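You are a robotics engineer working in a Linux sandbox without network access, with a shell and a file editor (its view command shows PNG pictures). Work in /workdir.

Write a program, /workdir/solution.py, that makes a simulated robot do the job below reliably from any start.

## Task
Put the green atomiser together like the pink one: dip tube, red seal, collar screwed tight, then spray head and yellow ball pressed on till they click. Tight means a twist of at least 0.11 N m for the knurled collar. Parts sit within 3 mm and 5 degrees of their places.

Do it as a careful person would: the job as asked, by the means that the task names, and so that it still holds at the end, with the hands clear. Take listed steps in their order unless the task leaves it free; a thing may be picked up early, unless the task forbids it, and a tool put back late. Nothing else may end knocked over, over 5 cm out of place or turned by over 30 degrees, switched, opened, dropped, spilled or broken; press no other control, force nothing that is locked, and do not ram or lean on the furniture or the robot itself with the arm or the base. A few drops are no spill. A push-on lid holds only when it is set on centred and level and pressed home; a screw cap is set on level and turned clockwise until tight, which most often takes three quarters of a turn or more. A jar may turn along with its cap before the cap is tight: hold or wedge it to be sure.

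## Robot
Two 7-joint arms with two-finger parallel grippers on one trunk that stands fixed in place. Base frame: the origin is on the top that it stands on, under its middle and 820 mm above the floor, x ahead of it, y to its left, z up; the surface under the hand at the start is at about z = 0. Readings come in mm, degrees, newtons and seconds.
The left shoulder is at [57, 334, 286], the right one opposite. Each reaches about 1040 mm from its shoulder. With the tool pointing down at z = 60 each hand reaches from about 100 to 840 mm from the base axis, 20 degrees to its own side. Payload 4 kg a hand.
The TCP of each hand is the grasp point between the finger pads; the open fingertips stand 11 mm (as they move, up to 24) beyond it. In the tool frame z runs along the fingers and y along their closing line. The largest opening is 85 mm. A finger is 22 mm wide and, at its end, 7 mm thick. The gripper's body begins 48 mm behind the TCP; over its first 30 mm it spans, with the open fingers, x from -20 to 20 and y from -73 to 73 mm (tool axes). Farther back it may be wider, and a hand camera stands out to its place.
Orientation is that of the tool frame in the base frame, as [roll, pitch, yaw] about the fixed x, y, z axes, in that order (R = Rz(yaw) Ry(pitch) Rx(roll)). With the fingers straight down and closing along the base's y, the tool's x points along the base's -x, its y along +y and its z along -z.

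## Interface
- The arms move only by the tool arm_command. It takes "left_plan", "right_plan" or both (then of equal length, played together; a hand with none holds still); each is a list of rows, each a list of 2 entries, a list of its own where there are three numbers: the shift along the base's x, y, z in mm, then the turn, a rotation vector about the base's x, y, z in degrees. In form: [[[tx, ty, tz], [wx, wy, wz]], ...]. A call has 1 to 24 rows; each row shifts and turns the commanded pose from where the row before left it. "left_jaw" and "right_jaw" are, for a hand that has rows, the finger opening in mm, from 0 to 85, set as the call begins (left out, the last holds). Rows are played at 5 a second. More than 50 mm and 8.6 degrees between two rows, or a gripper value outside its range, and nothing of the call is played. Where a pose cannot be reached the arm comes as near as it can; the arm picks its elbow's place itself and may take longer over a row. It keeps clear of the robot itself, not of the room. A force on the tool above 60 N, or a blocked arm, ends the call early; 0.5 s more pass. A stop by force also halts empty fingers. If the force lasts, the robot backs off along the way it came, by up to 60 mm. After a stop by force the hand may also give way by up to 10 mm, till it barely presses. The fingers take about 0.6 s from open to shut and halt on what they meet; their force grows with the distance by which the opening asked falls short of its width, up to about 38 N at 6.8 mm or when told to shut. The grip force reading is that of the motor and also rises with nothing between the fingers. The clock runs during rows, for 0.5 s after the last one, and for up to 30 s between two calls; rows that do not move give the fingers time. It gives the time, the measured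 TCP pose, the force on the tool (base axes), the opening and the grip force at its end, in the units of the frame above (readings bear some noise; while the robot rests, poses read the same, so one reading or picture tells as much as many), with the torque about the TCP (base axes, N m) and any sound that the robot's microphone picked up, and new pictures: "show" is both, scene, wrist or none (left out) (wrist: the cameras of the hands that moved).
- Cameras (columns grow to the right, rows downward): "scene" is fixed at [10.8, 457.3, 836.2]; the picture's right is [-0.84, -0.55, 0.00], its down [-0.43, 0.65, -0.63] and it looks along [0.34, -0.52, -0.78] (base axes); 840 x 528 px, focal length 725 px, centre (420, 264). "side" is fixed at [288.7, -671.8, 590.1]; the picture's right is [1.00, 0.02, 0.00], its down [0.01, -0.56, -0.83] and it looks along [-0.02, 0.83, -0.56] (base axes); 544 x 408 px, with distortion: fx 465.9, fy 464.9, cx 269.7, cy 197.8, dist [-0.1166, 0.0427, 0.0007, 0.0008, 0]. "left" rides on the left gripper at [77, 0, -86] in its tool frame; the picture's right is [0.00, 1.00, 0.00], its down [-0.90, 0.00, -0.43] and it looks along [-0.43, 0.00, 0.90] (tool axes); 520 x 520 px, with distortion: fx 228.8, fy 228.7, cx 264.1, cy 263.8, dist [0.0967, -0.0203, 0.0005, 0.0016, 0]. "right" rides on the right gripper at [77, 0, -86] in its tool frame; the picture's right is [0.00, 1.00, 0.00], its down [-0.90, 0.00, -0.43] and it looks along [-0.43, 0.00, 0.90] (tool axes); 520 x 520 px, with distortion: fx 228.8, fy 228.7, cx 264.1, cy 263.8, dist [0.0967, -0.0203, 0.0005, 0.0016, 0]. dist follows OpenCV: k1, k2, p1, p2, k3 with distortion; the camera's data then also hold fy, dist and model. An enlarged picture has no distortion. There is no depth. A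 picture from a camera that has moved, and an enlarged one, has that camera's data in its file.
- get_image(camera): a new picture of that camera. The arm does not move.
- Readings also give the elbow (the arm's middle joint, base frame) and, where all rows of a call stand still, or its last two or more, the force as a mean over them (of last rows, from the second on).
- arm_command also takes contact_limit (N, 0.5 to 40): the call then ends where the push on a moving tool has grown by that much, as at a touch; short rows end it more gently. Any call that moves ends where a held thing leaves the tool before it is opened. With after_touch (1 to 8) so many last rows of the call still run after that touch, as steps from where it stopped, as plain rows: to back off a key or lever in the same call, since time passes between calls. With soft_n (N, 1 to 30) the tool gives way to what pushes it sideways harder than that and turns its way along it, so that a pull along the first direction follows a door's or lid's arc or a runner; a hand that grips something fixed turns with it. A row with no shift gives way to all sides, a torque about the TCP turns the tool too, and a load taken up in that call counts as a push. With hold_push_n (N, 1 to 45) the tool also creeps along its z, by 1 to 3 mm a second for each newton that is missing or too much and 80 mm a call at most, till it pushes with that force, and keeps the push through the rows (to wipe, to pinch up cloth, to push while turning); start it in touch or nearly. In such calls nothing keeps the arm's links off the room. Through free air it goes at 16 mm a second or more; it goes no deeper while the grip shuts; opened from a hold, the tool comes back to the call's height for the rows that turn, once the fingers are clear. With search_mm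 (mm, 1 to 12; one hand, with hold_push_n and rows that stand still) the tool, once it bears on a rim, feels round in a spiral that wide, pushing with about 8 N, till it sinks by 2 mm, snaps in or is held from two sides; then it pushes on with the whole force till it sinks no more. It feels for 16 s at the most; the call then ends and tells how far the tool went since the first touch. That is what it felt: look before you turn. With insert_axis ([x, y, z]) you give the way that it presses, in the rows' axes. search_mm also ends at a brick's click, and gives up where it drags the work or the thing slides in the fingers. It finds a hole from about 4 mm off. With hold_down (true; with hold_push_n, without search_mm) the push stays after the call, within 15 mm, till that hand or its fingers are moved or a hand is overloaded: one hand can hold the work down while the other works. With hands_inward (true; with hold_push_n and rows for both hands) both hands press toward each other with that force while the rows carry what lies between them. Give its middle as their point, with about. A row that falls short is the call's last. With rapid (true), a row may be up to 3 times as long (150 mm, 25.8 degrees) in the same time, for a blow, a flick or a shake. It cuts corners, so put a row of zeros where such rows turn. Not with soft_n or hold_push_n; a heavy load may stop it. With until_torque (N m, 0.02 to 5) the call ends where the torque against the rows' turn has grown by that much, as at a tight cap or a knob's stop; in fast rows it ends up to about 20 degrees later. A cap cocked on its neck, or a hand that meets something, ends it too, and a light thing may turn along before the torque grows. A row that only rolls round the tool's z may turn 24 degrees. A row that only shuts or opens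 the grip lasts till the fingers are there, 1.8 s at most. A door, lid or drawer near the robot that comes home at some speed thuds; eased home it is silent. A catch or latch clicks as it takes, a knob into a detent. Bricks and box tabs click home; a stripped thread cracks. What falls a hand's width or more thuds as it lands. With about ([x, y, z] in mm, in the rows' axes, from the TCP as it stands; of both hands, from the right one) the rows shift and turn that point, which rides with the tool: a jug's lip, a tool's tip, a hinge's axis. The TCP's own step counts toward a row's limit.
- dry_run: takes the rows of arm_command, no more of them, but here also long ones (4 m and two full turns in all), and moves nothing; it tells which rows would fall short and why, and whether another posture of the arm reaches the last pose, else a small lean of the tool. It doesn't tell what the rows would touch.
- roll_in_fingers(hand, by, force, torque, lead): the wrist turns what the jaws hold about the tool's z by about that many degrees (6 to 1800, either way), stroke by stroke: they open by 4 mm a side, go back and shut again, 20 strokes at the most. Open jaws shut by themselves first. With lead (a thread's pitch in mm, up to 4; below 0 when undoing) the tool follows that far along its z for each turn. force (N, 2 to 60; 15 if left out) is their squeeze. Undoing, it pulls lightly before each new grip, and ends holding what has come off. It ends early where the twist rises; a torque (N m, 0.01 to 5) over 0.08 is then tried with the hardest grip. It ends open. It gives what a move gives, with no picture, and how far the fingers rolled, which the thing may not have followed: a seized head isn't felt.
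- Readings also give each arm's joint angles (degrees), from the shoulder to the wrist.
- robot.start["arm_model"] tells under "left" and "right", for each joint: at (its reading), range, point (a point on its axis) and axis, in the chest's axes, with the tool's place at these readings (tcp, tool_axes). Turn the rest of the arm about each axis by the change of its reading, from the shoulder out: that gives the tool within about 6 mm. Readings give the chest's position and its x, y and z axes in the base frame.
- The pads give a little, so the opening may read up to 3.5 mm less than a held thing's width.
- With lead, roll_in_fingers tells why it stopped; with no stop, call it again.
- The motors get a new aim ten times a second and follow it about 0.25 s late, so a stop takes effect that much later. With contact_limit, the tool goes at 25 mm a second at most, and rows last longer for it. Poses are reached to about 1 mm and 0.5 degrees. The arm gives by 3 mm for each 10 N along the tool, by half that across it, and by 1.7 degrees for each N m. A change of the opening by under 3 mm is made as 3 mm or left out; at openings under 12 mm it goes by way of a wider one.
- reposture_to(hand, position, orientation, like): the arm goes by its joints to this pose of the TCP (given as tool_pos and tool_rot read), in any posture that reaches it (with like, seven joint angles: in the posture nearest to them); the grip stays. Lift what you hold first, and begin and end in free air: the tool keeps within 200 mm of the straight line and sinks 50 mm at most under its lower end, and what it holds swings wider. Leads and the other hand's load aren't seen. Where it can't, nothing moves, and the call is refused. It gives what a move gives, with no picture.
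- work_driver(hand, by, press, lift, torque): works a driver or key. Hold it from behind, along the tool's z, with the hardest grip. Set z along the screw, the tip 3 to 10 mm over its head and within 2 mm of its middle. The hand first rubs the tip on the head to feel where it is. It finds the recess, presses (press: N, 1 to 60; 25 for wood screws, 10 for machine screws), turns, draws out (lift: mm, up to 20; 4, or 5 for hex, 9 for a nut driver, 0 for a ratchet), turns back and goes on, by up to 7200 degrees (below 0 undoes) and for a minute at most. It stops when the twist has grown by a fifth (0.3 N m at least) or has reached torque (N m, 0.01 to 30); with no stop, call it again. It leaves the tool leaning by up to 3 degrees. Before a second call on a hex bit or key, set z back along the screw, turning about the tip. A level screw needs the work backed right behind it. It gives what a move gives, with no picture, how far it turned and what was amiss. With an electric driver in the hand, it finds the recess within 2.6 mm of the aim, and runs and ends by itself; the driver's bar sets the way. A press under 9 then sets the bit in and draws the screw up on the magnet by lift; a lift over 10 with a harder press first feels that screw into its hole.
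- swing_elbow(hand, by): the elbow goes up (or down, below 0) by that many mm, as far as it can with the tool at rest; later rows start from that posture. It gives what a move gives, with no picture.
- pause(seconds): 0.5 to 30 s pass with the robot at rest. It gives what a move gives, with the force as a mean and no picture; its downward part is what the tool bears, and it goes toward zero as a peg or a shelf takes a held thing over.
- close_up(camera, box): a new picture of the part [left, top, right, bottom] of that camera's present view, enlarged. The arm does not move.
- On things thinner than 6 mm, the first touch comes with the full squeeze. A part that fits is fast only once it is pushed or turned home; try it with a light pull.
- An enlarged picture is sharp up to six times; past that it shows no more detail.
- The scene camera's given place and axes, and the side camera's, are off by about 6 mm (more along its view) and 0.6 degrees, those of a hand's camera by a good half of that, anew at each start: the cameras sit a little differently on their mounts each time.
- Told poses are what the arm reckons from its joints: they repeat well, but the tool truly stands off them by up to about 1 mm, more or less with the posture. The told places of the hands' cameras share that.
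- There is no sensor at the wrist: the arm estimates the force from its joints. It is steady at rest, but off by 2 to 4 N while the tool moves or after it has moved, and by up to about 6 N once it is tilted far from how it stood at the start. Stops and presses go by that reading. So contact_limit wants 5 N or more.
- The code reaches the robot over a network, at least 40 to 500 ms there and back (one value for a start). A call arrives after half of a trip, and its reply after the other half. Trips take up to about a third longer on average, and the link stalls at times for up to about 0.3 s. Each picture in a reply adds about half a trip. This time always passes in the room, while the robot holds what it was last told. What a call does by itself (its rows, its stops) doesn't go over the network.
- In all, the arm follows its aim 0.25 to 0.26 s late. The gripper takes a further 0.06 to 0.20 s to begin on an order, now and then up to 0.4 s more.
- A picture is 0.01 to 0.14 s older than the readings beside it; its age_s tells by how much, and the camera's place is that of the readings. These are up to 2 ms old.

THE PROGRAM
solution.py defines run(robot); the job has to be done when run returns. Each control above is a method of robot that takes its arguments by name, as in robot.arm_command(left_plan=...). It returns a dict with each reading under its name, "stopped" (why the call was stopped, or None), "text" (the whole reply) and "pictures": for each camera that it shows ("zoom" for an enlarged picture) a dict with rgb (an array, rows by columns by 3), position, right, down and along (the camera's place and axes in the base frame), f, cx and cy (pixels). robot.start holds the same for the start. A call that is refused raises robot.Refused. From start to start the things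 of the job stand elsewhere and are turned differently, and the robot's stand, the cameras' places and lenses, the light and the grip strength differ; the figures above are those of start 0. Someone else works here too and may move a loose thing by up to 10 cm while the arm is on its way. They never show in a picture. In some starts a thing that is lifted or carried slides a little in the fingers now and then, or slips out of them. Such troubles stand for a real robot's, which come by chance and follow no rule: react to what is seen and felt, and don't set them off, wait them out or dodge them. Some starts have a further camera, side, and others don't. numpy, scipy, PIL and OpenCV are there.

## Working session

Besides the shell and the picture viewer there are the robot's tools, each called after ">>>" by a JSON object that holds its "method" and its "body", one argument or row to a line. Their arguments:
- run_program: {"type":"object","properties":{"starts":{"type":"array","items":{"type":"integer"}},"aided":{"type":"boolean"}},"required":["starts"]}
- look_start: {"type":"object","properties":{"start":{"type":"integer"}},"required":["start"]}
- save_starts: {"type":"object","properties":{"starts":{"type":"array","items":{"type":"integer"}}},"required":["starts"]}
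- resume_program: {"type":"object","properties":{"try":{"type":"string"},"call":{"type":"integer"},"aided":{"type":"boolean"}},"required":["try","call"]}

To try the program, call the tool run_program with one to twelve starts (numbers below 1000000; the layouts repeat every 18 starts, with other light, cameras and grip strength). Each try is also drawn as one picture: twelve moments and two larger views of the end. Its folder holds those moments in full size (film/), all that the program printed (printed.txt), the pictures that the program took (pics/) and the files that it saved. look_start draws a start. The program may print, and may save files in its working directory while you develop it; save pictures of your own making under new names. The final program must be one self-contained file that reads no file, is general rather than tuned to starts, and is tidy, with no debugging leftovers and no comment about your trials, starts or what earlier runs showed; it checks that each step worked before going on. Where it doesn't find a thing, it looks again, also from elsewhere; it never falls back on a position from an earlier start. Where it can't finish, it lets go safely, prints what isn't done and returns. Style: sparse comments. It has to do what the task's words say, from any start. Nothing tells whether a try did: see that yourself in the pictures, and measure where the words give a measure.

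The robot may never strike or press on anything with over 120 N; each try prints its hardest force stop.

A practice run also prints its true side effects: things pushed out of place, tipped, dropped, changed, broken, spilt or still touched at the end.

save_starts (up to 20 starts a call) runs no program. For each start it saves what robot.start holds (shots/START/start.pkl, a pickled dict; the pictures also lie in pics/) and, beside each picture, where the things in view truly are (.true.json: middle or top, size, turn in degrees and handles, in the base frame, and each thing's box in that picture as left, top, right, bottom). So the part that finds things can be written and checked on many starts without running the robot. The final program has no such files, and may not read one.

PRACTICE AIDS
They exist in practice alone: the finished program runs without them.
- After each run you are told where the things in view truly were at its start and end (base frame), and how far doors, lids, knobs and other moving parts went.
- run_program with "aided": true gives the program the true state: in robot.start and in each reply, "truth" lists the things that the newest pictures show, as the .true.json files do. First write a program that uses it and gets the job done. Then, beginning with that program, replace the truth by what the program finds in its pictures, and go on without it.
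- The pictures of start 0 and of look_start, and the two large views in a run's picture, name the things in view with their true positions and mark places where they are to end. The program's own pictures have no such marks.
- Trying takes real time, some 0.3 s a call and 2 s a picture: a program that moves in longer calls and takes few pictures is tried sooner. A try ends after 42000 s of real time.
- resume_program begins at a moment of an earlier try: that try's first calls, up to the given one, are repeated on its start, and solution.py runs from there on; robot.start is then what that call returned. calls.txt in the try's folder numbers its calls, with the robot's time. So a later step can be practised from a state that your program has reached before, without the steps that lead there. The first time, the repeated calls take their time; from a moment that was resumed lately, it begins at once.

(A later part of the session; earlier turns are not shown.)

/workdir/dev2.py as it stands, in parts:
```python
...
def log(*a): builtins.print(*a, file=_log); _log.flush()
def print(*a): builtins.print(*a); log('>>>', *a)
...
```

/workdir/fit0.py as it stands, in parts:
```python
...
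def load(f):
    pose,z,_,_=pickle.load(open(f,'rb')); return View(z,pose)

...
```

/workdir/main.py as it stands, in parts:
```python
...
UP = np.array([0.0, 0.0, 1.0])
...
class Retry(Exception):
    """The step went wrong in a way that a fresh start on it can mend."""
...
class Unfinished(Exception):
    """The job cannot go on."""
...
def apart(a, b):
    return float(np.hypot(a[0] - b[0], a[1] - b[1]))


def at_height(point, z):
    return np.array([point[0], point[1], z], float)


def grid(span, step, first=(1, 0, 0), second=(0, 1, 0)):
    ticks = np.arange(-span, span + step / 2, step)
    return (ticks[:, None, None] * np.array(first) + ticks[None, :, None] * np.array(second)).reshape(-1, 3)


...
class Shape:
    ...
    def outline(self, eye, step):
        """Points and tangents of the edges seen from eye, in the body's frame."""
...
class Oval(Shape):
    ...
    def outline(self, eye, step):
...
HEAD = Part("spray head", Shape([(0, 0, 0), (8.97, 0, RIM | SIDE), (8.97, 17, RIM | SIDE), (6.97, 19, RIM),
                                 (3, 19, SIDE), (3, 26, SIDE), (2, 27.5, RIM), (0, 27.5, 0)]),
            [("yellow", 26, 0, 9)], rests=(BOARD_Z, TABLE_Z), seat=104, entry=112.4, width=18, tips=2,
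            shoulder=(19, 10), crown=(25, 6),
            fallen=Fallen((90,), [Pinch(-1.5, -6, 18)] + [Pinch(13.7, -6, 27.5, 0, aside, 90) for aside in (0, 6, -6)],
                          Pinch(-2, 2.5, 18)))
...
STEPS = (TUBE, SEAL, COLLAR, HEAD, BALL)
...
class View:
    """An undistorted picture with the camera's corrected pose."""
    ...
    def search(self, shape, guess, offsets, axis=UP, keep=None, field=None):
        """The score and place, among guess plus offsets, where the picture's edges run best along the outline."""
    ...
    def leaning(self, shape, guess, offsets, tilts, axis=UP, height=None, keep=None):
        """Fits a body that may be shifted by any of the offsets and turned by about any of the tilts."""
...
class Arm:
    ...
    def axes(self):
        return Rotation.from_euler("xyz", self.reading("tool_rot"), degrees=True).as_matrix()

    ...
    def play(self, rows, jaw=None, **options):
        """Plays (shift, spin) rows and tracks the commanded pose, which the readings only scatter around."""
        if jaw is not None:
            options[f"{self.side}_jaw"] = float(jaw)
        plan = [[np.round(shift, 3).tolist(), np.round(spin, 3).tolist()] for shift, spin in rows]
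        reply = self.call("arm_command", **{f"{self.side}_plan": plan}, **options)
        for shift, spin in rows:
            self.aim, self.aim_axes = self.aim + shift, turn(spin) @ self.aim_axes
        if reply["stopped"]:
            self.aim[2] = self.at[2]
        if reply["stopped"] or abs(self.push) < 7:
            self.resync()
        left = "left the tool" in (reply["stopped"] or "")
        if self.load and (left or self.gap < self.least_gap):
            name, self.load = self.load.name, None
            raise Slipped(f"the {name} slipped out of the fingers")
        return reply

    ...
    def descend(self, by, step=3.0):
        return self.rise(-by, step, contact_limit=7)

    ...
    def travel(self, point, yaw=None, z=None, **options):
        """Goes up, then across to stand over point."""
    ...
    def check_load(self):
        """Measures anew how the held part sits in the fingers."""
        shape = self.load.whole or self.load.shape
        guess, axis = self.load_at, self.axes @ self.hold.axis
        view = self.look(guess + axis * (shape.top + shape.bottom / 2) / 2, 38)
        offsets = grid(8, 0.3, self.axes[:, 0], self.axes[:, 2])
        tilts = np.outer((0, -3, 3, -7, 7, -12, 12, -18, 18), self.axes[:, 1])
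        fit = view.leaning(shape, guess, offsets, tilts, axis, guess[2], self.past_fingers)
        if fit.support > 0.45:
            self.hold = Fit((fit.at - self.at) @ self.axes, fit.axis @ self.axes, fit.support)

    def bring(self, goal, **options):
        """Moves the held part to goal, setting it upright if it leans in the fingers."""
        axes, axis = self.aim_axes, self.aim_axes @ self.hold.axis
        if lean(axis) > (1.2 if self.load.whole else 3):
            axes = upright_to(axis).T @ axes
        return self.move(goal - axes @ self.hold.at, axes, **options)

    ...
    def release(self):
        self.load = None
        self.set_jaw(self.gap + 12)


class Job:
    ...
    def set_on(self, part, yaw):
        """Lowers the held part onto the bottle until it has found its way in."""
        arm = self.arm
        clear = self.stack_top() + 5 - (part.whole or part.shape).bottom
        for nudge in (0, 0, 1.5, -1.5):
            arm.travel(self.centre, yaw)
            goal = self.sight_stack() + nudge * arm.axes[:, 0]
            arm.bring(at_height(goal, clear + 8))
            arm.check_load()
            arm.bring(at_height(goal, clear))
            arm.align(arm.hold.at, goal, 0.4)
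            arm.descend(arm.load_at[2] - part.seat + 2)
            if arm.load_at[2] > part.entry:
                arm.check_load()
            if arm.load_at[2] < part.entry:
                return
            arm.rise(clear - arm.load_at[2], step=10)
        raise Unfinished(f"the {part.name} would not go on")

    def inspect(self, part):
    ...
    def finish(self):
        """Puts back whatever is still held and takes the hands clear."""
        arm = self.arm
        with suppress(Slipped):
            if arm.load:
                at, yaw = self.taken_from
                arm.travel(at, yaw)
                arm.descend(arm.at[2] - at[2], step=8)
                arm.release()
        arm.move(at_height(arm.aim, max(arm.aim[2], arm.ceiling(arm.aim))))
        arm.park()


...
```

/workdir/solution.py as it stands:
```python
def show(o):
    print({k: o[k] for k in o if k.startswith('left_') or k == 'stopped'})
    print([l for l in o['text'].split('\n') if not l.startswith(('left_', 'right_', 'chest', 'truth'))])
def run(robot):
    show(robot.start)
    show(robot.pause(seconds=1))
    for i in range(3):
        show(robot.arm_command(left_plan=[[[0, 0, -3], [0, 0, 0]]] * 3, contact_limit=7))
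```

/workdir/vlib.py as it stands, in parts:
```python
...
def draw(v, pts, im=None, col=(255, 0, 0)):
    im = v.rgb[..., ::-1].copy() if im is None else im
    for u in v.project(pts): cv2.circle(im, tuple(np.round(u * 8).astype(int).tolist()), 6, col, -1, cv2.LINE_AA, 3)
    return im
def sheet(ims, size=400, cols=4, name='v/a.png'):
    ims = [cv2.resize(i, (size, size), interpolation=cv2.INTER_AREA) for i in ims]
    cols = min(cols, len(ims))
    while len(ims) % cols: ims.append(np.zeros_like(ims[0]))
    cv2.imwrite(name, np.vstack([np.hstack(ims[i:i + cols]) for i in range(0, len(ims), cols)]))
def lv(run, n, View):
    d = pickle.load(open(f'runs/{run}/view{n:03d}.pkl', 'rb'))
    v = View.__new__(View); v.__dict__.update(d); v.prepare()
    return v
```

```bash
cd /workdir && cat vlib.py; grep MOUNT runs/053_start81/log.txt; cat runs/052_start81/pics/185_zoom.json; cat runs/052_start81/pics/000_left.json; head -c 700 runs/054_start81/printed.txt; grep -h HELD runs/0[3-5]*/log.txt | wc -l; ls
```

```text
import pickle, glob, numpy as np, cv2
def loadview(run, n, View):
    d = pickle.load(open(glob.glob(f'runs/{run:03d}*')[0] + f'/view{n:03d}.pkl', 'rb'))
    v = View.__new__(View); v.__dict__.update(d)
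    v.tones = cv2.GaussianBlur(np.sqrt(v.rgb.astype(np.float32) + 8) * 16, (0, 0), 0.8)
    return v
def draw(v, pts, im=None, col=(255, 0, 0)):
    im = v.rgb[..., ::-1].copy() if im is None else im
    for u in v.project(pts): cv2.circle(im, tuple(np.round(u * 8).astype(int).tolist()), 6, col, -1, cv2.LINE_AA, 3)
    return im
def sheet(ims, size=400, cols=4, name='v/a.png'):
    ims = [cv2.resize(i, (size, size), interpolation=cv2.INTER_AREA) for i in ims]
    cols = min(cols, len(ims))
    while len(ims) % cols: ims.append(np.zeros_like(ims[0]))
    cv2.imwrite(name, np.vstack([np.hstack(ims[i:i + cols]) for i in range(0, len(ims), cols)]))
def lv(run, n, View):
    d = pickle.load(open(f'runs/{run}/view{n:03d}.pkl', 'rb'))
    v = View.__new__(View); v.__dict__.update(d); v.prepare()
    return v
   MOUNT left [-0.242, 0.462, -4.402, -0.174, 0.249, 0.215] [314.06  11.45  86.  ]
   MOUNT right [-0.609, -0.581, -1.438, 0.179, -0.309, 0.068] [314.68  12.21  86.  ]
{"position": [239.0, -2.2, 233.4], "right": [-0.195, 0.9808, -0.0026], "down": [0.882, 0.1765, 0.4369], "along": [0.4291, 0.0829, -0.8995], "f": 870.5, "cx": 268.1, "cy": 103.7, "age_s": 0.087}{"position": [434.8, 491.8, 373.1], "right": [0.0008, 1.0, -0.0021], "down": [0.9028, 0.0002, 0.4301], "along": [0.4301, -0.0022, -0.9028], "f": 228.8, "cx": 264.1, "cy": 263.8, "fy": 228.7, "dist": [0.0967, -0.0203, 0.0005, 0.0016, 0], "model": "radial", "age_s": 0.095}{'stopped': "stopped in row 3 (left hand): the force on the tool changed by as much as was asked; the commanded pose now lies on the row's line, as far along as the tool got", 'left_tool_pos': [314.6, 12.5, 148.3], 'left_tool_rot': [-179.9, 0.4, -168.7], 'left_force': [0.7, 0.7, 2.2], 'left_ft_torque': [0.01, -0.08, 0.05], 'left_finger_gap': 17.7, 'left_grip_force':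 45.2, 'left_joint angles': [31.1, 27.3, -28.2, 107.3, 17.1, 49.3, 100.9], 'left_elbow': [226.0, 237.0, 660.9]}
['t: 375.0', "left joints allow a turn about the tool's z of: [120.0, -360.0]", "stopped in row 3 (left hand): the force on the tool changed by as much as was asked; the commanded pose now lies on the row's line, as far 190
arm0.py
arm1.py
base.py
data.py
det.py
dev.py
dev2.py
drop.py
ex.sh
exp1.py
exp2.py
exp20.py
exp21.py
exp22.py
exp23.py
exp3.py
exp30.py
exp31.py
exp32.py
exp4.py
exp40.py
exp41.py
exp42.py
exp43.py
exp44.py
exp45.py
exp46.py
exp47.py
exp48.py
exp49.py
exp5.py
exp50.py
exp51.py
exp52.py
exp6.py
expc.py
explib.py
fit0.py
fk.py
how1.py
how2.py
how3.py
lg.sh
lg2.py
lib0.py
log.txt
main.py
main_v1.py
main_v2.py
main_v3.py
main_v4.py
main_v5.py
main_v6.py
mk.py
mountR8.npy
pics
runs
sheet.py
shots
sm.py
solution.py
start0
t1.py
t10.py
t11.py
t12.py
t13.py
t2.py
t20.py
t3.py
t30.py
t31.py
t4.py
t40.py
t41.py
t42.py
t5.py
t50.py
t51.py
t6.py
t7.py
t8.py
t9.py
t_insp.py
t_ly.py
t_sp.py
v
vlib.py
```

```bash
cd /workdir && python3 - <<'E'
import glob,re,collections
rows=collections.defaultdict(list)
for f in sorted(glob.glob('runs/0*/log.txt')):
    for l in open(f):
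        if 'HELD' in l:
            m=re.search(r'fit v(\d+) ([a-z ?]+) \[',l)
            nums=[[float(x) for x in g.split()] for g in re.findall(r'\[([^\]]*)\]',l)]
            if not m or len(nums)<3: continue
            rows[m.group(2)].append((f[5:-8],int(m.group(1)),nums[1],nums[2],float(re.search(r'sup ([\d.]+)',l).group(1))))
import numpy as np
for k,v in rows.items():
    z=np.array([r[2] for r in v]); med=np.median(z,0)
    print(k,len(v),med, 'sup',np.percentile([r[4] for r in v],[5,25,50,75]))
    for r in v:
        if int(r[0][:3])>=20 and (np.abs(np.array(r[2])-med).max()>2.5): print('   ',r)
E
```

```text
dip tube 72 [-0.27  -0.085 28.95 ] sup [0.5255 0.7    0.755  0.8   ]
    ('032_start0', 38, [-1.94, -0.34, 41.91], [-36.1, -0.8], 0.3)
    ('032_start0', 40, [-2.16, -0.36, 41.65], [-36.1, -0.5], 0.3)
    ('032_start0', 42, [-4.36, 0.16, 42.27], [-27.0, 0.1], 0.3)
    ('032_start2', 23, [5.16, 0.09, 34.48], [-37.5, 0.5], 0.55)
    ('032_start3', 23, [6.1, 0.41, 32.65], [-37.8, -1.4], 0.73)
    ('032_start4', 24, [5.45, 0.18, 35.36], [-37.3, -0.2], 0.76)
    ('044_start0', 32, [4.39, 0.09, 34.2], [-37.7, 0.6], 0.52)
    ('044_start5', 41, [5.1, 0.02, 33.46], [-38.1, -1.2], 0.75)
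    ('044_start7', 36, [3.85, 0.0, 35.89], [-34.0, 0.3], 0.76)
    ('044_start8', 72, [3.94, 0.31, 34.52], [-35.3, -1.4], 0.75)
    ('047_start0', 33, [5.96, -0.01, 33.99], [-38.2, 0.4], 0.53)
    ('047_start5', 29, [5.01, -0.03, 33.6], [-39.1, -1.4], 0.71)
    ('047_start6', 65, [3.44, -0.18, 35.0], [-36.6, -0.1], 0.54)
    ('047_start7', 30, [5.96, -0.12, 34.77], [-38.0, 1.4], 0.75)
    ('047_start9', 30, [5.73, 0.24, 34.74], [-37.5, 0.7], 0.54)
seal 91 [-1.31  0.04 24.6 ] sup [0.075 0.09  0.13  0.88 ]
    ('032_start0', 51, [-13.77, 0.31, 23.74], [0.5, 0.1], 0.1)
    ('032_start0', 58, [-14.19, 0.38, 24.43], [0.1, 0.0], 0.11)
    ('032_start0', 65, [-14.3, 0.13, 26.23], [0.4, 0.0], 0.12)
    ('032_start0', 72, [-13.9, -0.25, 23.84], [0.7, 0.1], 0.08)
    ('032_start0', 79, [-13.9, -0.03, 27.01], [2.7, -0.1], 0.08)
    ('032_start0', 86, [-12.95, -0.75, 23.77], [0.9, 0.1], 0.12)
    ('032_start0', 93, [-14.04, 0.29, 24.07], [3.3, 0.0], 0.14)
    ('032_start0', 100, [-13.97, 0.02, 24.14], [3.2, 0.0], 0.13)
    ('032_start0', 107, [-13.72, 0.03, 23.98], [0.5, 0.1], 0.08)
    ('032_start0', 114, [-14.38, 0.32, 23.31], [0.7, 0.1], 0.13)
    ('032_start0', 121, [-13.99, 0.3, 24.53], [0.4, 0.1], 0.09)
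    ('032_start1', 43, [-14.03, 0.04, 24.52], [-0.0, -0.0], 0.08)
    ('032_start1', 50, [-14.45, 0.0, 25.26], [-3.2, -0.0], 0.08)
    ('032_start1', 64, [1.31, -0.14, 24.67], [-0.2, -0.1], 0.09)
    ('032_start3', 32, [-13.27, -0.17, 24.67], [-0.2, 0.0], 0.08)
    ('032_start3', 39, [1.47, -0.14, 26.98], [-12.0, 0.0], 0.1)
    ('032_start3', 46, [1.6, -0.1, 25.83], [-17.9, 0.1], 0.14)
    ('032_start3', 53, [2.08, -0.4, 25.53], [-0.1, -0.2], 0.09)
    ('032_start3', 67, [-14.1, -0.54, 24.28], [-0.1, -0.0], 0.06)
    ('032_start3', 74, [-13.12, 0.02, 24.73], [-0.1, 0.0], 0.07)
    ('032_start3', 81, [-12.61, -0.06, 24.07], [-0.2, -0.0], 0.08)
    ('032_start3', 88, [2.42, -0.13, 25.43], [-11.8, -0.0], 0.09)
    ('032_start3', 95, [-12.67, -0.1, 24.83], [-0.1, -0.0], 0.07)
    ('032_start3', 102, [-12.28, 0.54, 24.4], [2.8, 0.0], 0.09)
    ('032_start4', 33, [-13.48, 0.7, 24.26], [0.2, -0.0], 0.08)
    ('032_start4', 40, [-13.25, 0.37, 23.23], [12.6, -0.1], 0.12)
    ('032_start4', 47, [-12.56, 0.74, 23.03], [12.8, -0.2], 0.13)
    ('032_start4', 54, [-13.26, 0.97, 24.18], [0.1, 0.1], 0.11)
    ('032_start4', 61, [-13.81, 0.54, 24.25], [6.9, -0.0], 0.13)
    ('032_start4', 68, [-12.83, 0.77, 23.31], [12.8, -0.1], 0.16)
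    ('032_start4', 75, [-12.43, 0.52, 23.56], [0.6, -0.0], 0.1)
    ('032_start4', 82, [-14.24, 1.0, 24.4], [3.2, -0.0], 0.11)
    ('032_start4', 89, [-13.8, 1.3, 24.75], [0.2, 0.0], 0.08)
    ('032_start4', 96, [-13.97, 1.25, 23.61], [0.0, -0.0], 0.08)
    ('032_start4', 103, [-14.53, 1.02, 23.88], [0.3, 0.1], 0.06)
    ('032_start5', 32, [-13.72, 0.35, 24.88], [6.9, 0.0], 0.09)
    ('032_start5', 39, [-13.66, 0.35, 24.74], [0.0, 0.0], 0.1)
    ('032_start5', 46, [-12.87, 0.05, 24.41], [0.2, 0.0], 0.1)
    ('032_start5', 53, [-13.51, 0.12, 24.5], [0.2, 0.0], 0.09)
    ('032_start5', 60, [-12.15, -0.16, 24.54], [0.1, 0.0], 0.11)
    ('032_start5', 67, [-13.1, -0.12, 25.11], [0.2, -0.0], 0.08)
    ('032_start5', 74, [-13.04, 0.33, 25.16], [0.1, -0.1], 0.09)
    ('032_start5', 81, [-13.05, 0.32, 24.68], [0.1, 0.0], 0.1)
    ('032_start5', 88, [1.38, 0.29, 25.33], [-17.9, 0.1], 0.15)
    ('032_start5', 95, [-13.12, 0.09, 24.78], [0.1, -0.0], 0.08)
    ('032_start5', 102, [-12.82, 0.18, 24.81], [0.1, -0.0], 0.07)
collar 50 [-0.485 -0.05  27.29 ] sup [0.879  0.9225 0.945  0.9675]
    ('043_start0', 48, [5.47, 0.07, 27.03], [-36.6, 0.3], 0.98)
spray head 55 [-1.000e-02  7.000e-02  2.638e+01] sup [0.877 0.91  0.93  0.94 ]
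    ('028_start64', 39, [-3.7, 0.29, 27.21], [-36.7, 0.0], 0.95)
    ('028_start64', 45, [2.69, -0.22, 33.47], [6.7, -0.2], 0.48)
    ('028_start64', 47, [2.79, -0.01, 36.33], [-0.7, 0.1], 0.97)
    ('043_start1', 51, [-3.85, 0.26, 26.68], [-36.5, 0.1], 0.93)
    ('043_start3', 55, [-2.66, -0.52, 26.39], [-36.5, -0.3], 0.92)
    ('043_start4', 56, [-2.68, -0.18, 26.14], [-36.9, 0.1], 0.96)
    ('044_start8', 103, [-2.46, -0.43, 23.79], [-36.7, -0.6], 0.96)
    ('047_start0', 66, [-3.0, 0.13, 23.16], [-37.0, -0.6], 0.93)
    ('047_start5', 61, [-3.7, -0.03, 23.8], [-36.6, -0.1], 0.93)
    ('047_start6', 94, [-2.59, -0.1, 24.27], [-36.5, -0.2], 0.96)
    ('047_start6', 100, [-0.35, -0.15, 30.47], [1.5, 0.2], 0.9)
    ('050_start12', 53, [-2.89, 0.22, 24.29], [-36.4, -0.7], 0.9)
    ('050_start16', 49, [-2.93, 0.68, 24.59], [-36.7, -0.7], 0.9)
ball 63 [-5.300e-01  4.000e-02  4.139e+01] sup [0.861 0.92  0.94  0.96 ]
    ('028_start59', 41, [-3.37, 0.75, 40.06], [9.0, -0.1], 0.91)
    ('028_start60', 37, [-3.06, 0.33, 40.47], [7.3, -0.2], 0.9)
    ('028_start60', 39, [-3.55, 0.07, 39.78], [10.1, -0.2], 0.92)
    ('028_start60', 41, [-3.48, 0.31, 39.72], [10.0, -0.2], 0.93)
    ('028_start60', 43, [-3.27, 0.62, 39.8], [9.9, -0.2], 0.89)
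    ('028_start62', 38, [-3.12, 0.34, 41.57], [7.0, 0.0], 0.92)
    ('028_start62', 44, [-3.29, 0.92, 40.52], [9.8, -0.0], 0.94)
    ('043_start3', 94, [22.12, -0.24, 34.63], [-39.3, -0.3], 0.92)
    ('043_start4', 76, [18.59, -0.22, 40.08], [-37.3, 0.0], 0.84)
    ('044_start8', 122, [18.38, -0.79, 39.25], [-38.8, 0.5], 0.84)
    ('047_start0', 84, [18.01, 0.2, 40.2], [-39.2, -0.0], 0.91)
    ('047_start6', 113, [19.12, -0.01, 39.39], [-39.0, 0.2], 0.93)
    ('047_start7', 93, [19.01, -0.59, 39.12], [-39.3, 0.3], 0.93)
    ('050_start12', 73, [19.47, -0.1, 40.23], [-37.0, 0.1], 0.87)
    ('050_start16', 69, [18.57, -0.27, 40.09], [-39.4, 0.4], 0.85)
```

```bash
cd /workdir && cat > t60.py <<'E'
import json,cv2,numpy as np,time
from main import *
import vlib
np.set_printoptions(precision=1,suppress=True)
mount=np.array([-0.242, 0.462, -4.402, -0.174, 0.249, 0.215])
lens_at=np.array([77,0,-86.]); lens_axes=Rotation.from_matrix(np.column_stack([[0,1,0],[-.9028,0,-.4301],[-.4301,0,.9028]])).as_matrix()
class A:
    past_fingers=Arm.past_fingers
ims=[]
for n in (178,185,192,198,204,209,215,224):
    f=f'runs/052_start81/pics/{n}_zoom'; p=json.load(open(f+'.json')); p['rgb']=cv2.imread(f+'.png')[...,::-1].copy()
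    cam=Rotation.from_matrix(np.column_stack([p['right'],p['down'],p['along']])).as_matrix()
    a=A(); a.axes=cam@lens_axes.T; a.at=np.array(p['position'])-a.axes@lens_at; a.lens_at=lens_at; a.mount=mount; a.gap=17.7
    v=View(p,a.axes,mount)
    guess=a.at+a.axes@[0,0,26.5]; axis=-a.axes[:,2]
    offsets = grid(8, 0.3, a.axes[:, 0], a.axes[:, 2])
    tilts = np.outer((0, -3, 3, -7, 7, -12, 12, -18, 18), a.axes[:, 1])
    out=[];t=time.time()
    fits=[]
    for dz in (0,6,12):
        at=guess+dz*a.axes[:,2]
        fit=v.leaning(HEAD.shape,at,offsets,tilts,axis,at[2],a.past_fingers); fits.append(fit)
        out.append(f'{(fit.at-a.at)@a.axes} l{np.degrees(fit.axis@a.axes)[:2]} {fit.support:.2f}')
    print(n,a.at,' | '.join(out),round(time.time()-t,1))
    fit=max(fits,key=lambda f:f.support)
    ims.append(vlib.draw(v,v.outline(HEAD.shape,fit.at,fit.axis,1.2,a.past_fingers)[0]))
vlib.sheet(ims)
E
python3 t60.py
```

```text
178 [316.   13.3 152.4] [ 3.4 -0.  32.2] l[ 5.6 -0.3] 0.38 | [ 1.2 -0.2 36.6] l[4.5 0.1] 0.77 | [ 0.4 -0.3 38.2] l[4.1 0.4] 0.84 0.9
185 [315.2  12.7 148. ] [ 6.8 -0.1 30.1] l[-1.9 -0.2] 0.38 | [ 3.8  0.  36.2] l[-3.5 -0.7] 0.76 | [ 3.1  0.  37.7] l[-4.3 -0.7] 0.92 0.9
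192 [313.8  13.2 152.5] [ 6.7 -0.1 30.4] l[-1.9 -0.3] 0.37 | [ 3.8  0.  36.3] l[-3.5 -0.7] 0.77 | [ 3.1  0.  37.8] l[-4.3 -0.7] 0.93 0.9
198 [315.3  12.6 147.6] [ 4.3 -0.1 32.4] l[ 2.2 -0.3] 0.41 | [ 2.4 -0.1 36.3] l[ 1.1 -0.3] 0.76 | [ 1.5 -0.1 38. ] l[ 0.2 -0.3] 0.89 0.9
204 [313.2  12.7 153.6] [ 4.5 -0.  32. ] l[ 2.3 -0.4] 0.38 | [ 2.4 -0.1 36.3] l[ 1.  -0.3] 0.77 | [ 1.6 -0.1 38. ] l[ 0.2 -0.3] 0.88 0.9
209 [313.3  12.  147.6] [ 7.6  0.2 29.4] l[ 0.3 -0.4] 0.35 | [ 0.2  0.1 36.6] l[ 7.6 -1.1] 0.79 | [-0.6  0.1 38. ] l[ 7.1 -0.9] 0.84 0.8
215 [316.   12.8 153.1] [ 3.7 -0.1 31.7] l[ 8.7 -0.2] 0.28 | [ 0.8 -0.2 37.5] l[7.1 0.5] 0.65 | [ 0.  -0.3 39.1] l[6.5 0.6] 0.86 0.9
224 [317.5  12.3 152.1] [ 6.6 -0.2 30. ] l[ 2.1 -0.2] 0.23 | [ 3.2 -0.1 37.3] l[-0.6 -0.2] 0.68 | [ 2.4 -0.1 38.8] l[-1.2 -0.1] 0.86 0.8
```

View /workdir/v/a.png

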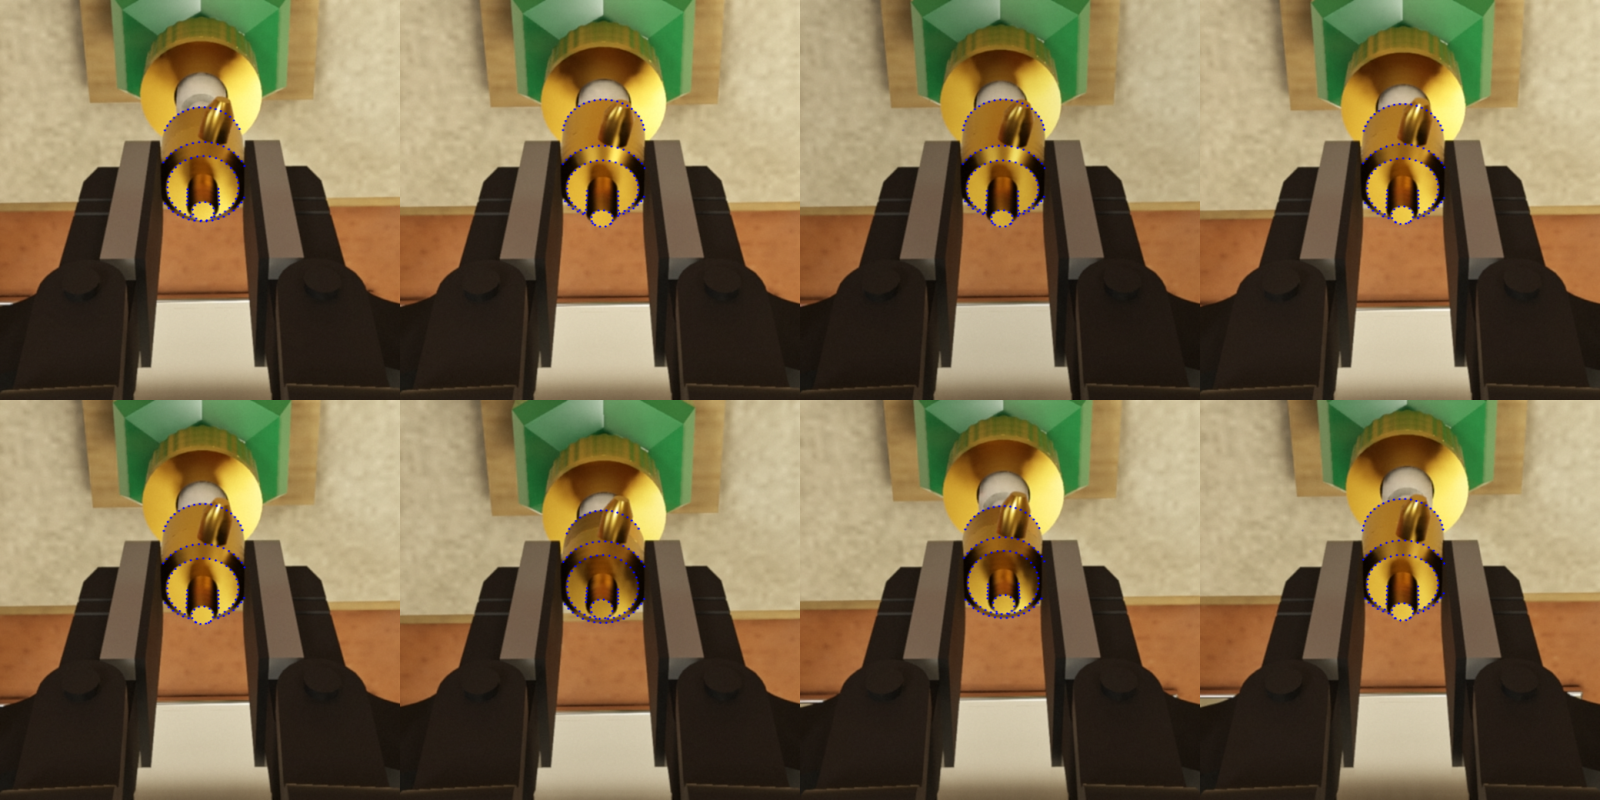

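```bash
cd /workdir && nproc && cat > t61.py <<'E'
import glob,re,pickle,numpy as np,collections,os
os.environ['OMP_NUM_THREADS']='1'
from multiprocessing import Pool
from main import *
import vlib
cv2.setNumThreads(1)
np.set_printoptions(precision=1,suppress=True)
class A:
    past_fingers=Arm.past_fingers
rows=[]
for f in sorted(glob.glob('runs/0*/log.txt')):
    if int(f[5:8])<28: continue
    for l in open(f):
        if 'HELD' in l:
            m=re.search(r'fit v(\d+) ([a-z ?]+) \[',l)
            nums=[[float(x) for x in g.split()] for g in re.findall(r'\[([^\]]*)\]',l)]
            sup=float(re.search(r'sup ([\d.]+)',l).group(1))
            if sup>0.5 and os.path.exists(f'{f[:-8]}/view{int(m.group(1)):03d}.pkl'): rows.append((f[5:-8],int(m.group(1)),m.group(2),nums[1],nums[2],sup))
def work(r):
    run,n,name,hold,ln,sup=r
    part=[p for p in STEPS if p.name==name][0]; shape=part.whole or part.shape
    v=vlib.lv(run,n,View)
    a=A(); a.axes=v.tool_axes; a.at=v.tool_at; a.lens_at=(v.eye-a.at)@a.axes; a.mount=np.zeros(6); a.gap=v.gap
    truth=a.at+a.axes@hold; s=np.radians(ln[0]) if abs(ln[0])>20 else 0; axis=a.axes@[s,0,-np.sqrt(1-s*s)]
    offsets = grid(8, 0.3, a.axes[:, 0], a.axes[:, 2])
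    tilts = np.outer((0, -3, 3, -7, 7, -12, 12, -18, 18), a.axes[:, 1])
    out={}
    for e in (-12,-9,-6,-3,0,3,6,9,12):
        at=truth+e*UP
        fit=v.leaning(shape,at,offsets,tilts,axis,at[2],a.past_fingers)
        out[e]=(fit.support,(fit.at-truth)[2],apart(fit.at,truth))
    return r,out
if __name__=='__main__':
    print(len(rows))
    with Pool(4) as p: res=p.map(work,rows)
    pickle.dump(res,open('v/t61.pkl','wb'))
    by=collections.defaultdict(list)
    for r,o in res: by[r[2]+('S' if abs(r[4][0])>20 else '')].append(o)
    np.set_printoptions(precision=2)
    for k,os_ in by.items():
        print(k,len(os_))
        arr=np.array([[o[e] for e in o] for o in os_])
        print(' dsup med',np.median(arr[:,:,0]-arr[:,4:5,0],0)); print(' dsup max',np.max(arr[:,:,0]-arr[:,4:5,0],0)); print(' dz med  ',np.median(arr[:,:,1],0))
E
timeout 560 python3 t61.py
```

```text
2
180
dip tube 38
 dsup med [-0.28 -0.16 -0.06  0.01  0.   -0.02 -0.08 -0.23 -0.26]
 dsup max [-0.07 -0.08  0.01  0.05  0.    0.02 -0.03 -0.12 -0.16]
 dz med   [-9.64 -5.79 -3.03 -1.06 -0.02  1.02  2.99  6.68 10.25]
seal 19
 dsup med [-0.54 -0.11 -0.    0.    0.    0.   -0.09 -0.33 -0.51]
 dsup max [ 0.03  0.06  0.09  0.05  0.    0.02 -0.   -0.26 -0.35]
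 dz med   [-8.13 -2.29 -1.06 -0.52 -0.07  0.56  1.76  4.18  8.64]
collar 31
 dsup med [-0.06 -0.01  0.01  0.01  0.   -0.02 -0.05 -0.07 -0.51]
 dsup max [-0.01  0.02  0.04  0.04  0.   -0.   -0.03 -0.04 -0.08]
 dz med   [-0.6  -0.44 -0.3  -0.15 -0.02  0.09  0.2   0.31  4.85]
spray head 26
 dsup med [-0.47 -0.26 -0.01  0.    0.   -0.   -0.01 -0.1  -0.47]
 dsup max [-0.4   0.02  0.02  0.02  0.    0.01  0.01  0.02 -0.3 ]
 dz med   [-8.44 -2.33 -0.57 -0.23  0.    0.23  0.53  1.05  4.54]
ball 34
 dsup med [-0.42 -0.36 -0.11 -0.03  0.   -0.02 -0.07 -0.27 -0.38]
 dsup max [-0.2  -0.11 -0.01  0.04  0.    0.07 -0.01 -0.13 -0.26]
 dz med   [-11.22  -5.32  -2.04  -0.87  -0.09   0.75   2.33   3.94   6.86]
spray headS 11
 dsup med [-0.01 -0.   -0.    0.    0.   -0.    0.01  0.01 -0.27]
 dsup max [ 0.02  0.03  0.03  0.02  0.    0.02  0.02  0.03 -0.06]
 dz med   [-0.09 -0.03 -0.02 -0.01  0.    0.01  0.02  0.03  1.01]
dip tubeS 12
 dsup med [-0.01  0.01  0.01  0.    0.   -0.01 -0.02 -0.03 -0.09]
 dsup max [ 0.02  0.02  0.03  0.01  0.    0.01 -0.   -0.01 -0.05]
 dz med   [-0.33 -0.16 -0.08 -0.03  0.01  0.05  0.11  0.27  1.04]
collarS 1
 dsup med [-0.01 -0.    0.    0.    0.    0.    0.    0.   -0.1 ]
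 dsup max [-0.01 -0.    0.    0.    0.    0.    0.    0.   -0.1 ]
 dz med   [-0.05 -0.04 -0.02 -0.01 -0.    0.01  0.02  0.03 14.47]
ballS 8
 dsup med [-0.06 -0.02 -0.01 -0.01  0.    0.    0.01 -0.01 -0.07]
 dsup max [ 0.05 -0.01  0.05  0.06  0.    0.02  0.02  0.01 -0.02]
 dz med   [-0.41 -0.23 -0.14 -0.08 -0.01  0.05  0.11  0.2   0.4 ]
```

```bash
cd /workdir && python3 - <<'E'
s=open('main.py').read()
old=s[s.index("        fit = view.leaning(shape, guess, offsets, tilts, axis, guess[2], self.past_fingers)\n"):s.index("        if fit.support > 0.45:\n            self.hold")]
s=s.replace(old,"""        fits = {slid: view.leaning(shape, guess - UP * slid, offsets, tilts, axis, guess[2] - slid, self.past_fingers)
                for slid in (0, 6, 12)}
        fit = fits[max(fits, key=lambda slid: fits[slid].support - 0.007 * slid)]
""")
s=s.replace('"""Measures anew how the held part sits in the fingers."""','"""Measures anew how the held part sits in the fingers, where it may have slid and swung."""')
s=s.replace("arm.bring(at_height(goal, clear + 8))","arm.bring(at_height(goal, clear + 12))")
s=s.replace("""        raise Unfinished(f"the {part.name} would not go on")
""","""        self.put_back()
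        raise Retry(f"the {part.name} would not go on")

    def put_back(self):
        arm, (at, yaw) = self.arm, self.taken_from
        arm.travel(at, yaw)
        arm.descend(arm.at[2] - at[2], step=8)
        arm.release()
""")
s=s.replace("""            if arm.load:
                at, yaw = self.taken_from
                arm.travel(at, yaw)
                arm.descend(arm.at[2] - at[2], step=8)
                arm.release()
""","""            if arm.load:
                self.put_back()
""")
s=s.replace("""            name, self.load = self.load.name, None
            raise Slipped""","""            name = self.load.name
            self.release()
            raise Slipped""")
open('main.py','w').write(s)
E
cat > slide.py <<'E'

_grip = Job.grip
def grip(self, part, fit, view, pinches, slant=0.0, facing=None):
    if slant or self.setbacks or len(pinches) > 1: return _grip(self, part, fit, view, pinches, slant, facing)
    k = (0.55, 0.8, 1.0, 1.08)[int(abs(self.centre[0])) % 4]
    s = k * {'dip tube': 10.5, 'seal': 2.3, 'collar': 12, 'spray head': 12, 'ball': 7}[part.name]
    log('>>> SLIDE', part.name, round(s, 1))
    yaw = _grip(self, part, fit, view, [pinches[0]._replace(along=pinches[0].along + s)], slant, None if facing is None else facing + 14)
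    self.arm.hold = self.arm.hold._replace(at=self.arm.hold.at - [2, 0, s])
    return yaw - (14 if facing is not None else 0)
Job.grip = grip
E
diff main_v6.py main.py; cat main.py dev2.py slide.py > solution.py
```

```text
242c242
<     def __init__(self, picture, tool_at, tool_axes, mount):
---
>     def __init__(self, picture, tool_axes, mount):
246c246
<         self.tool_at, self.tool_axes = tool_at, tool_axes
---
>         self.tool_axes = tool_axes
536c536,537
<             name, self.load = self.load.name, None
---
>             name = self.load.name
>             self.release()
627c628
<         return View(reply["pictures"]["zoom"], self.at, self.axes, self.mount)
---
>         return View(reply["pictures"]["zoom"], self.axes, self.mount)
663c664
<         """Measures anew how the held part sits in the fingers."""
---
>         """Measures anew how the held part sits in the fingers, where it may have slid and swung."""
669c670,672
<         fit = view.leaning(shape, guess, offsets, tilts, axis, guess[2], self.past_fingers)
---
>         fits = {slid: view.leaning(shape, guess - UP * slid, offsets, tilts, axis, guess[2] - slid, self.past_fingers)
>                 for slid in (0, 6, 12)}
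>         fit = fits[max(fits, key=lambda slid: fits[slid].support - 0.007 * slid)]
910c913
<             arm.bring(at_height(goal, clear + 8))
---
>             arm.bring(at_height(goal, clear + 12))
920c923,930
<         raise Unfinished(f"the {part.name} would not go on")
---
>         self.put_back()
>         raise Retry(f"the {part.name} would not go on")
> 
>     def put_back(self):
>         arm, (at, yaw) = self.arm, self.taken_from
>         arm.travel(at, yaw)
>         arm.descend(arm.at[2] - at[2], step=8)
>         arm.release()
1075,1078c1085
<                 at, yaw = self.taken_from
<                 arm.travel(at, yaw)
<                 arm.descend(arm.at[2] - at[2], step=8)
<                 arm.release()
---
>                 self.put_back()
```

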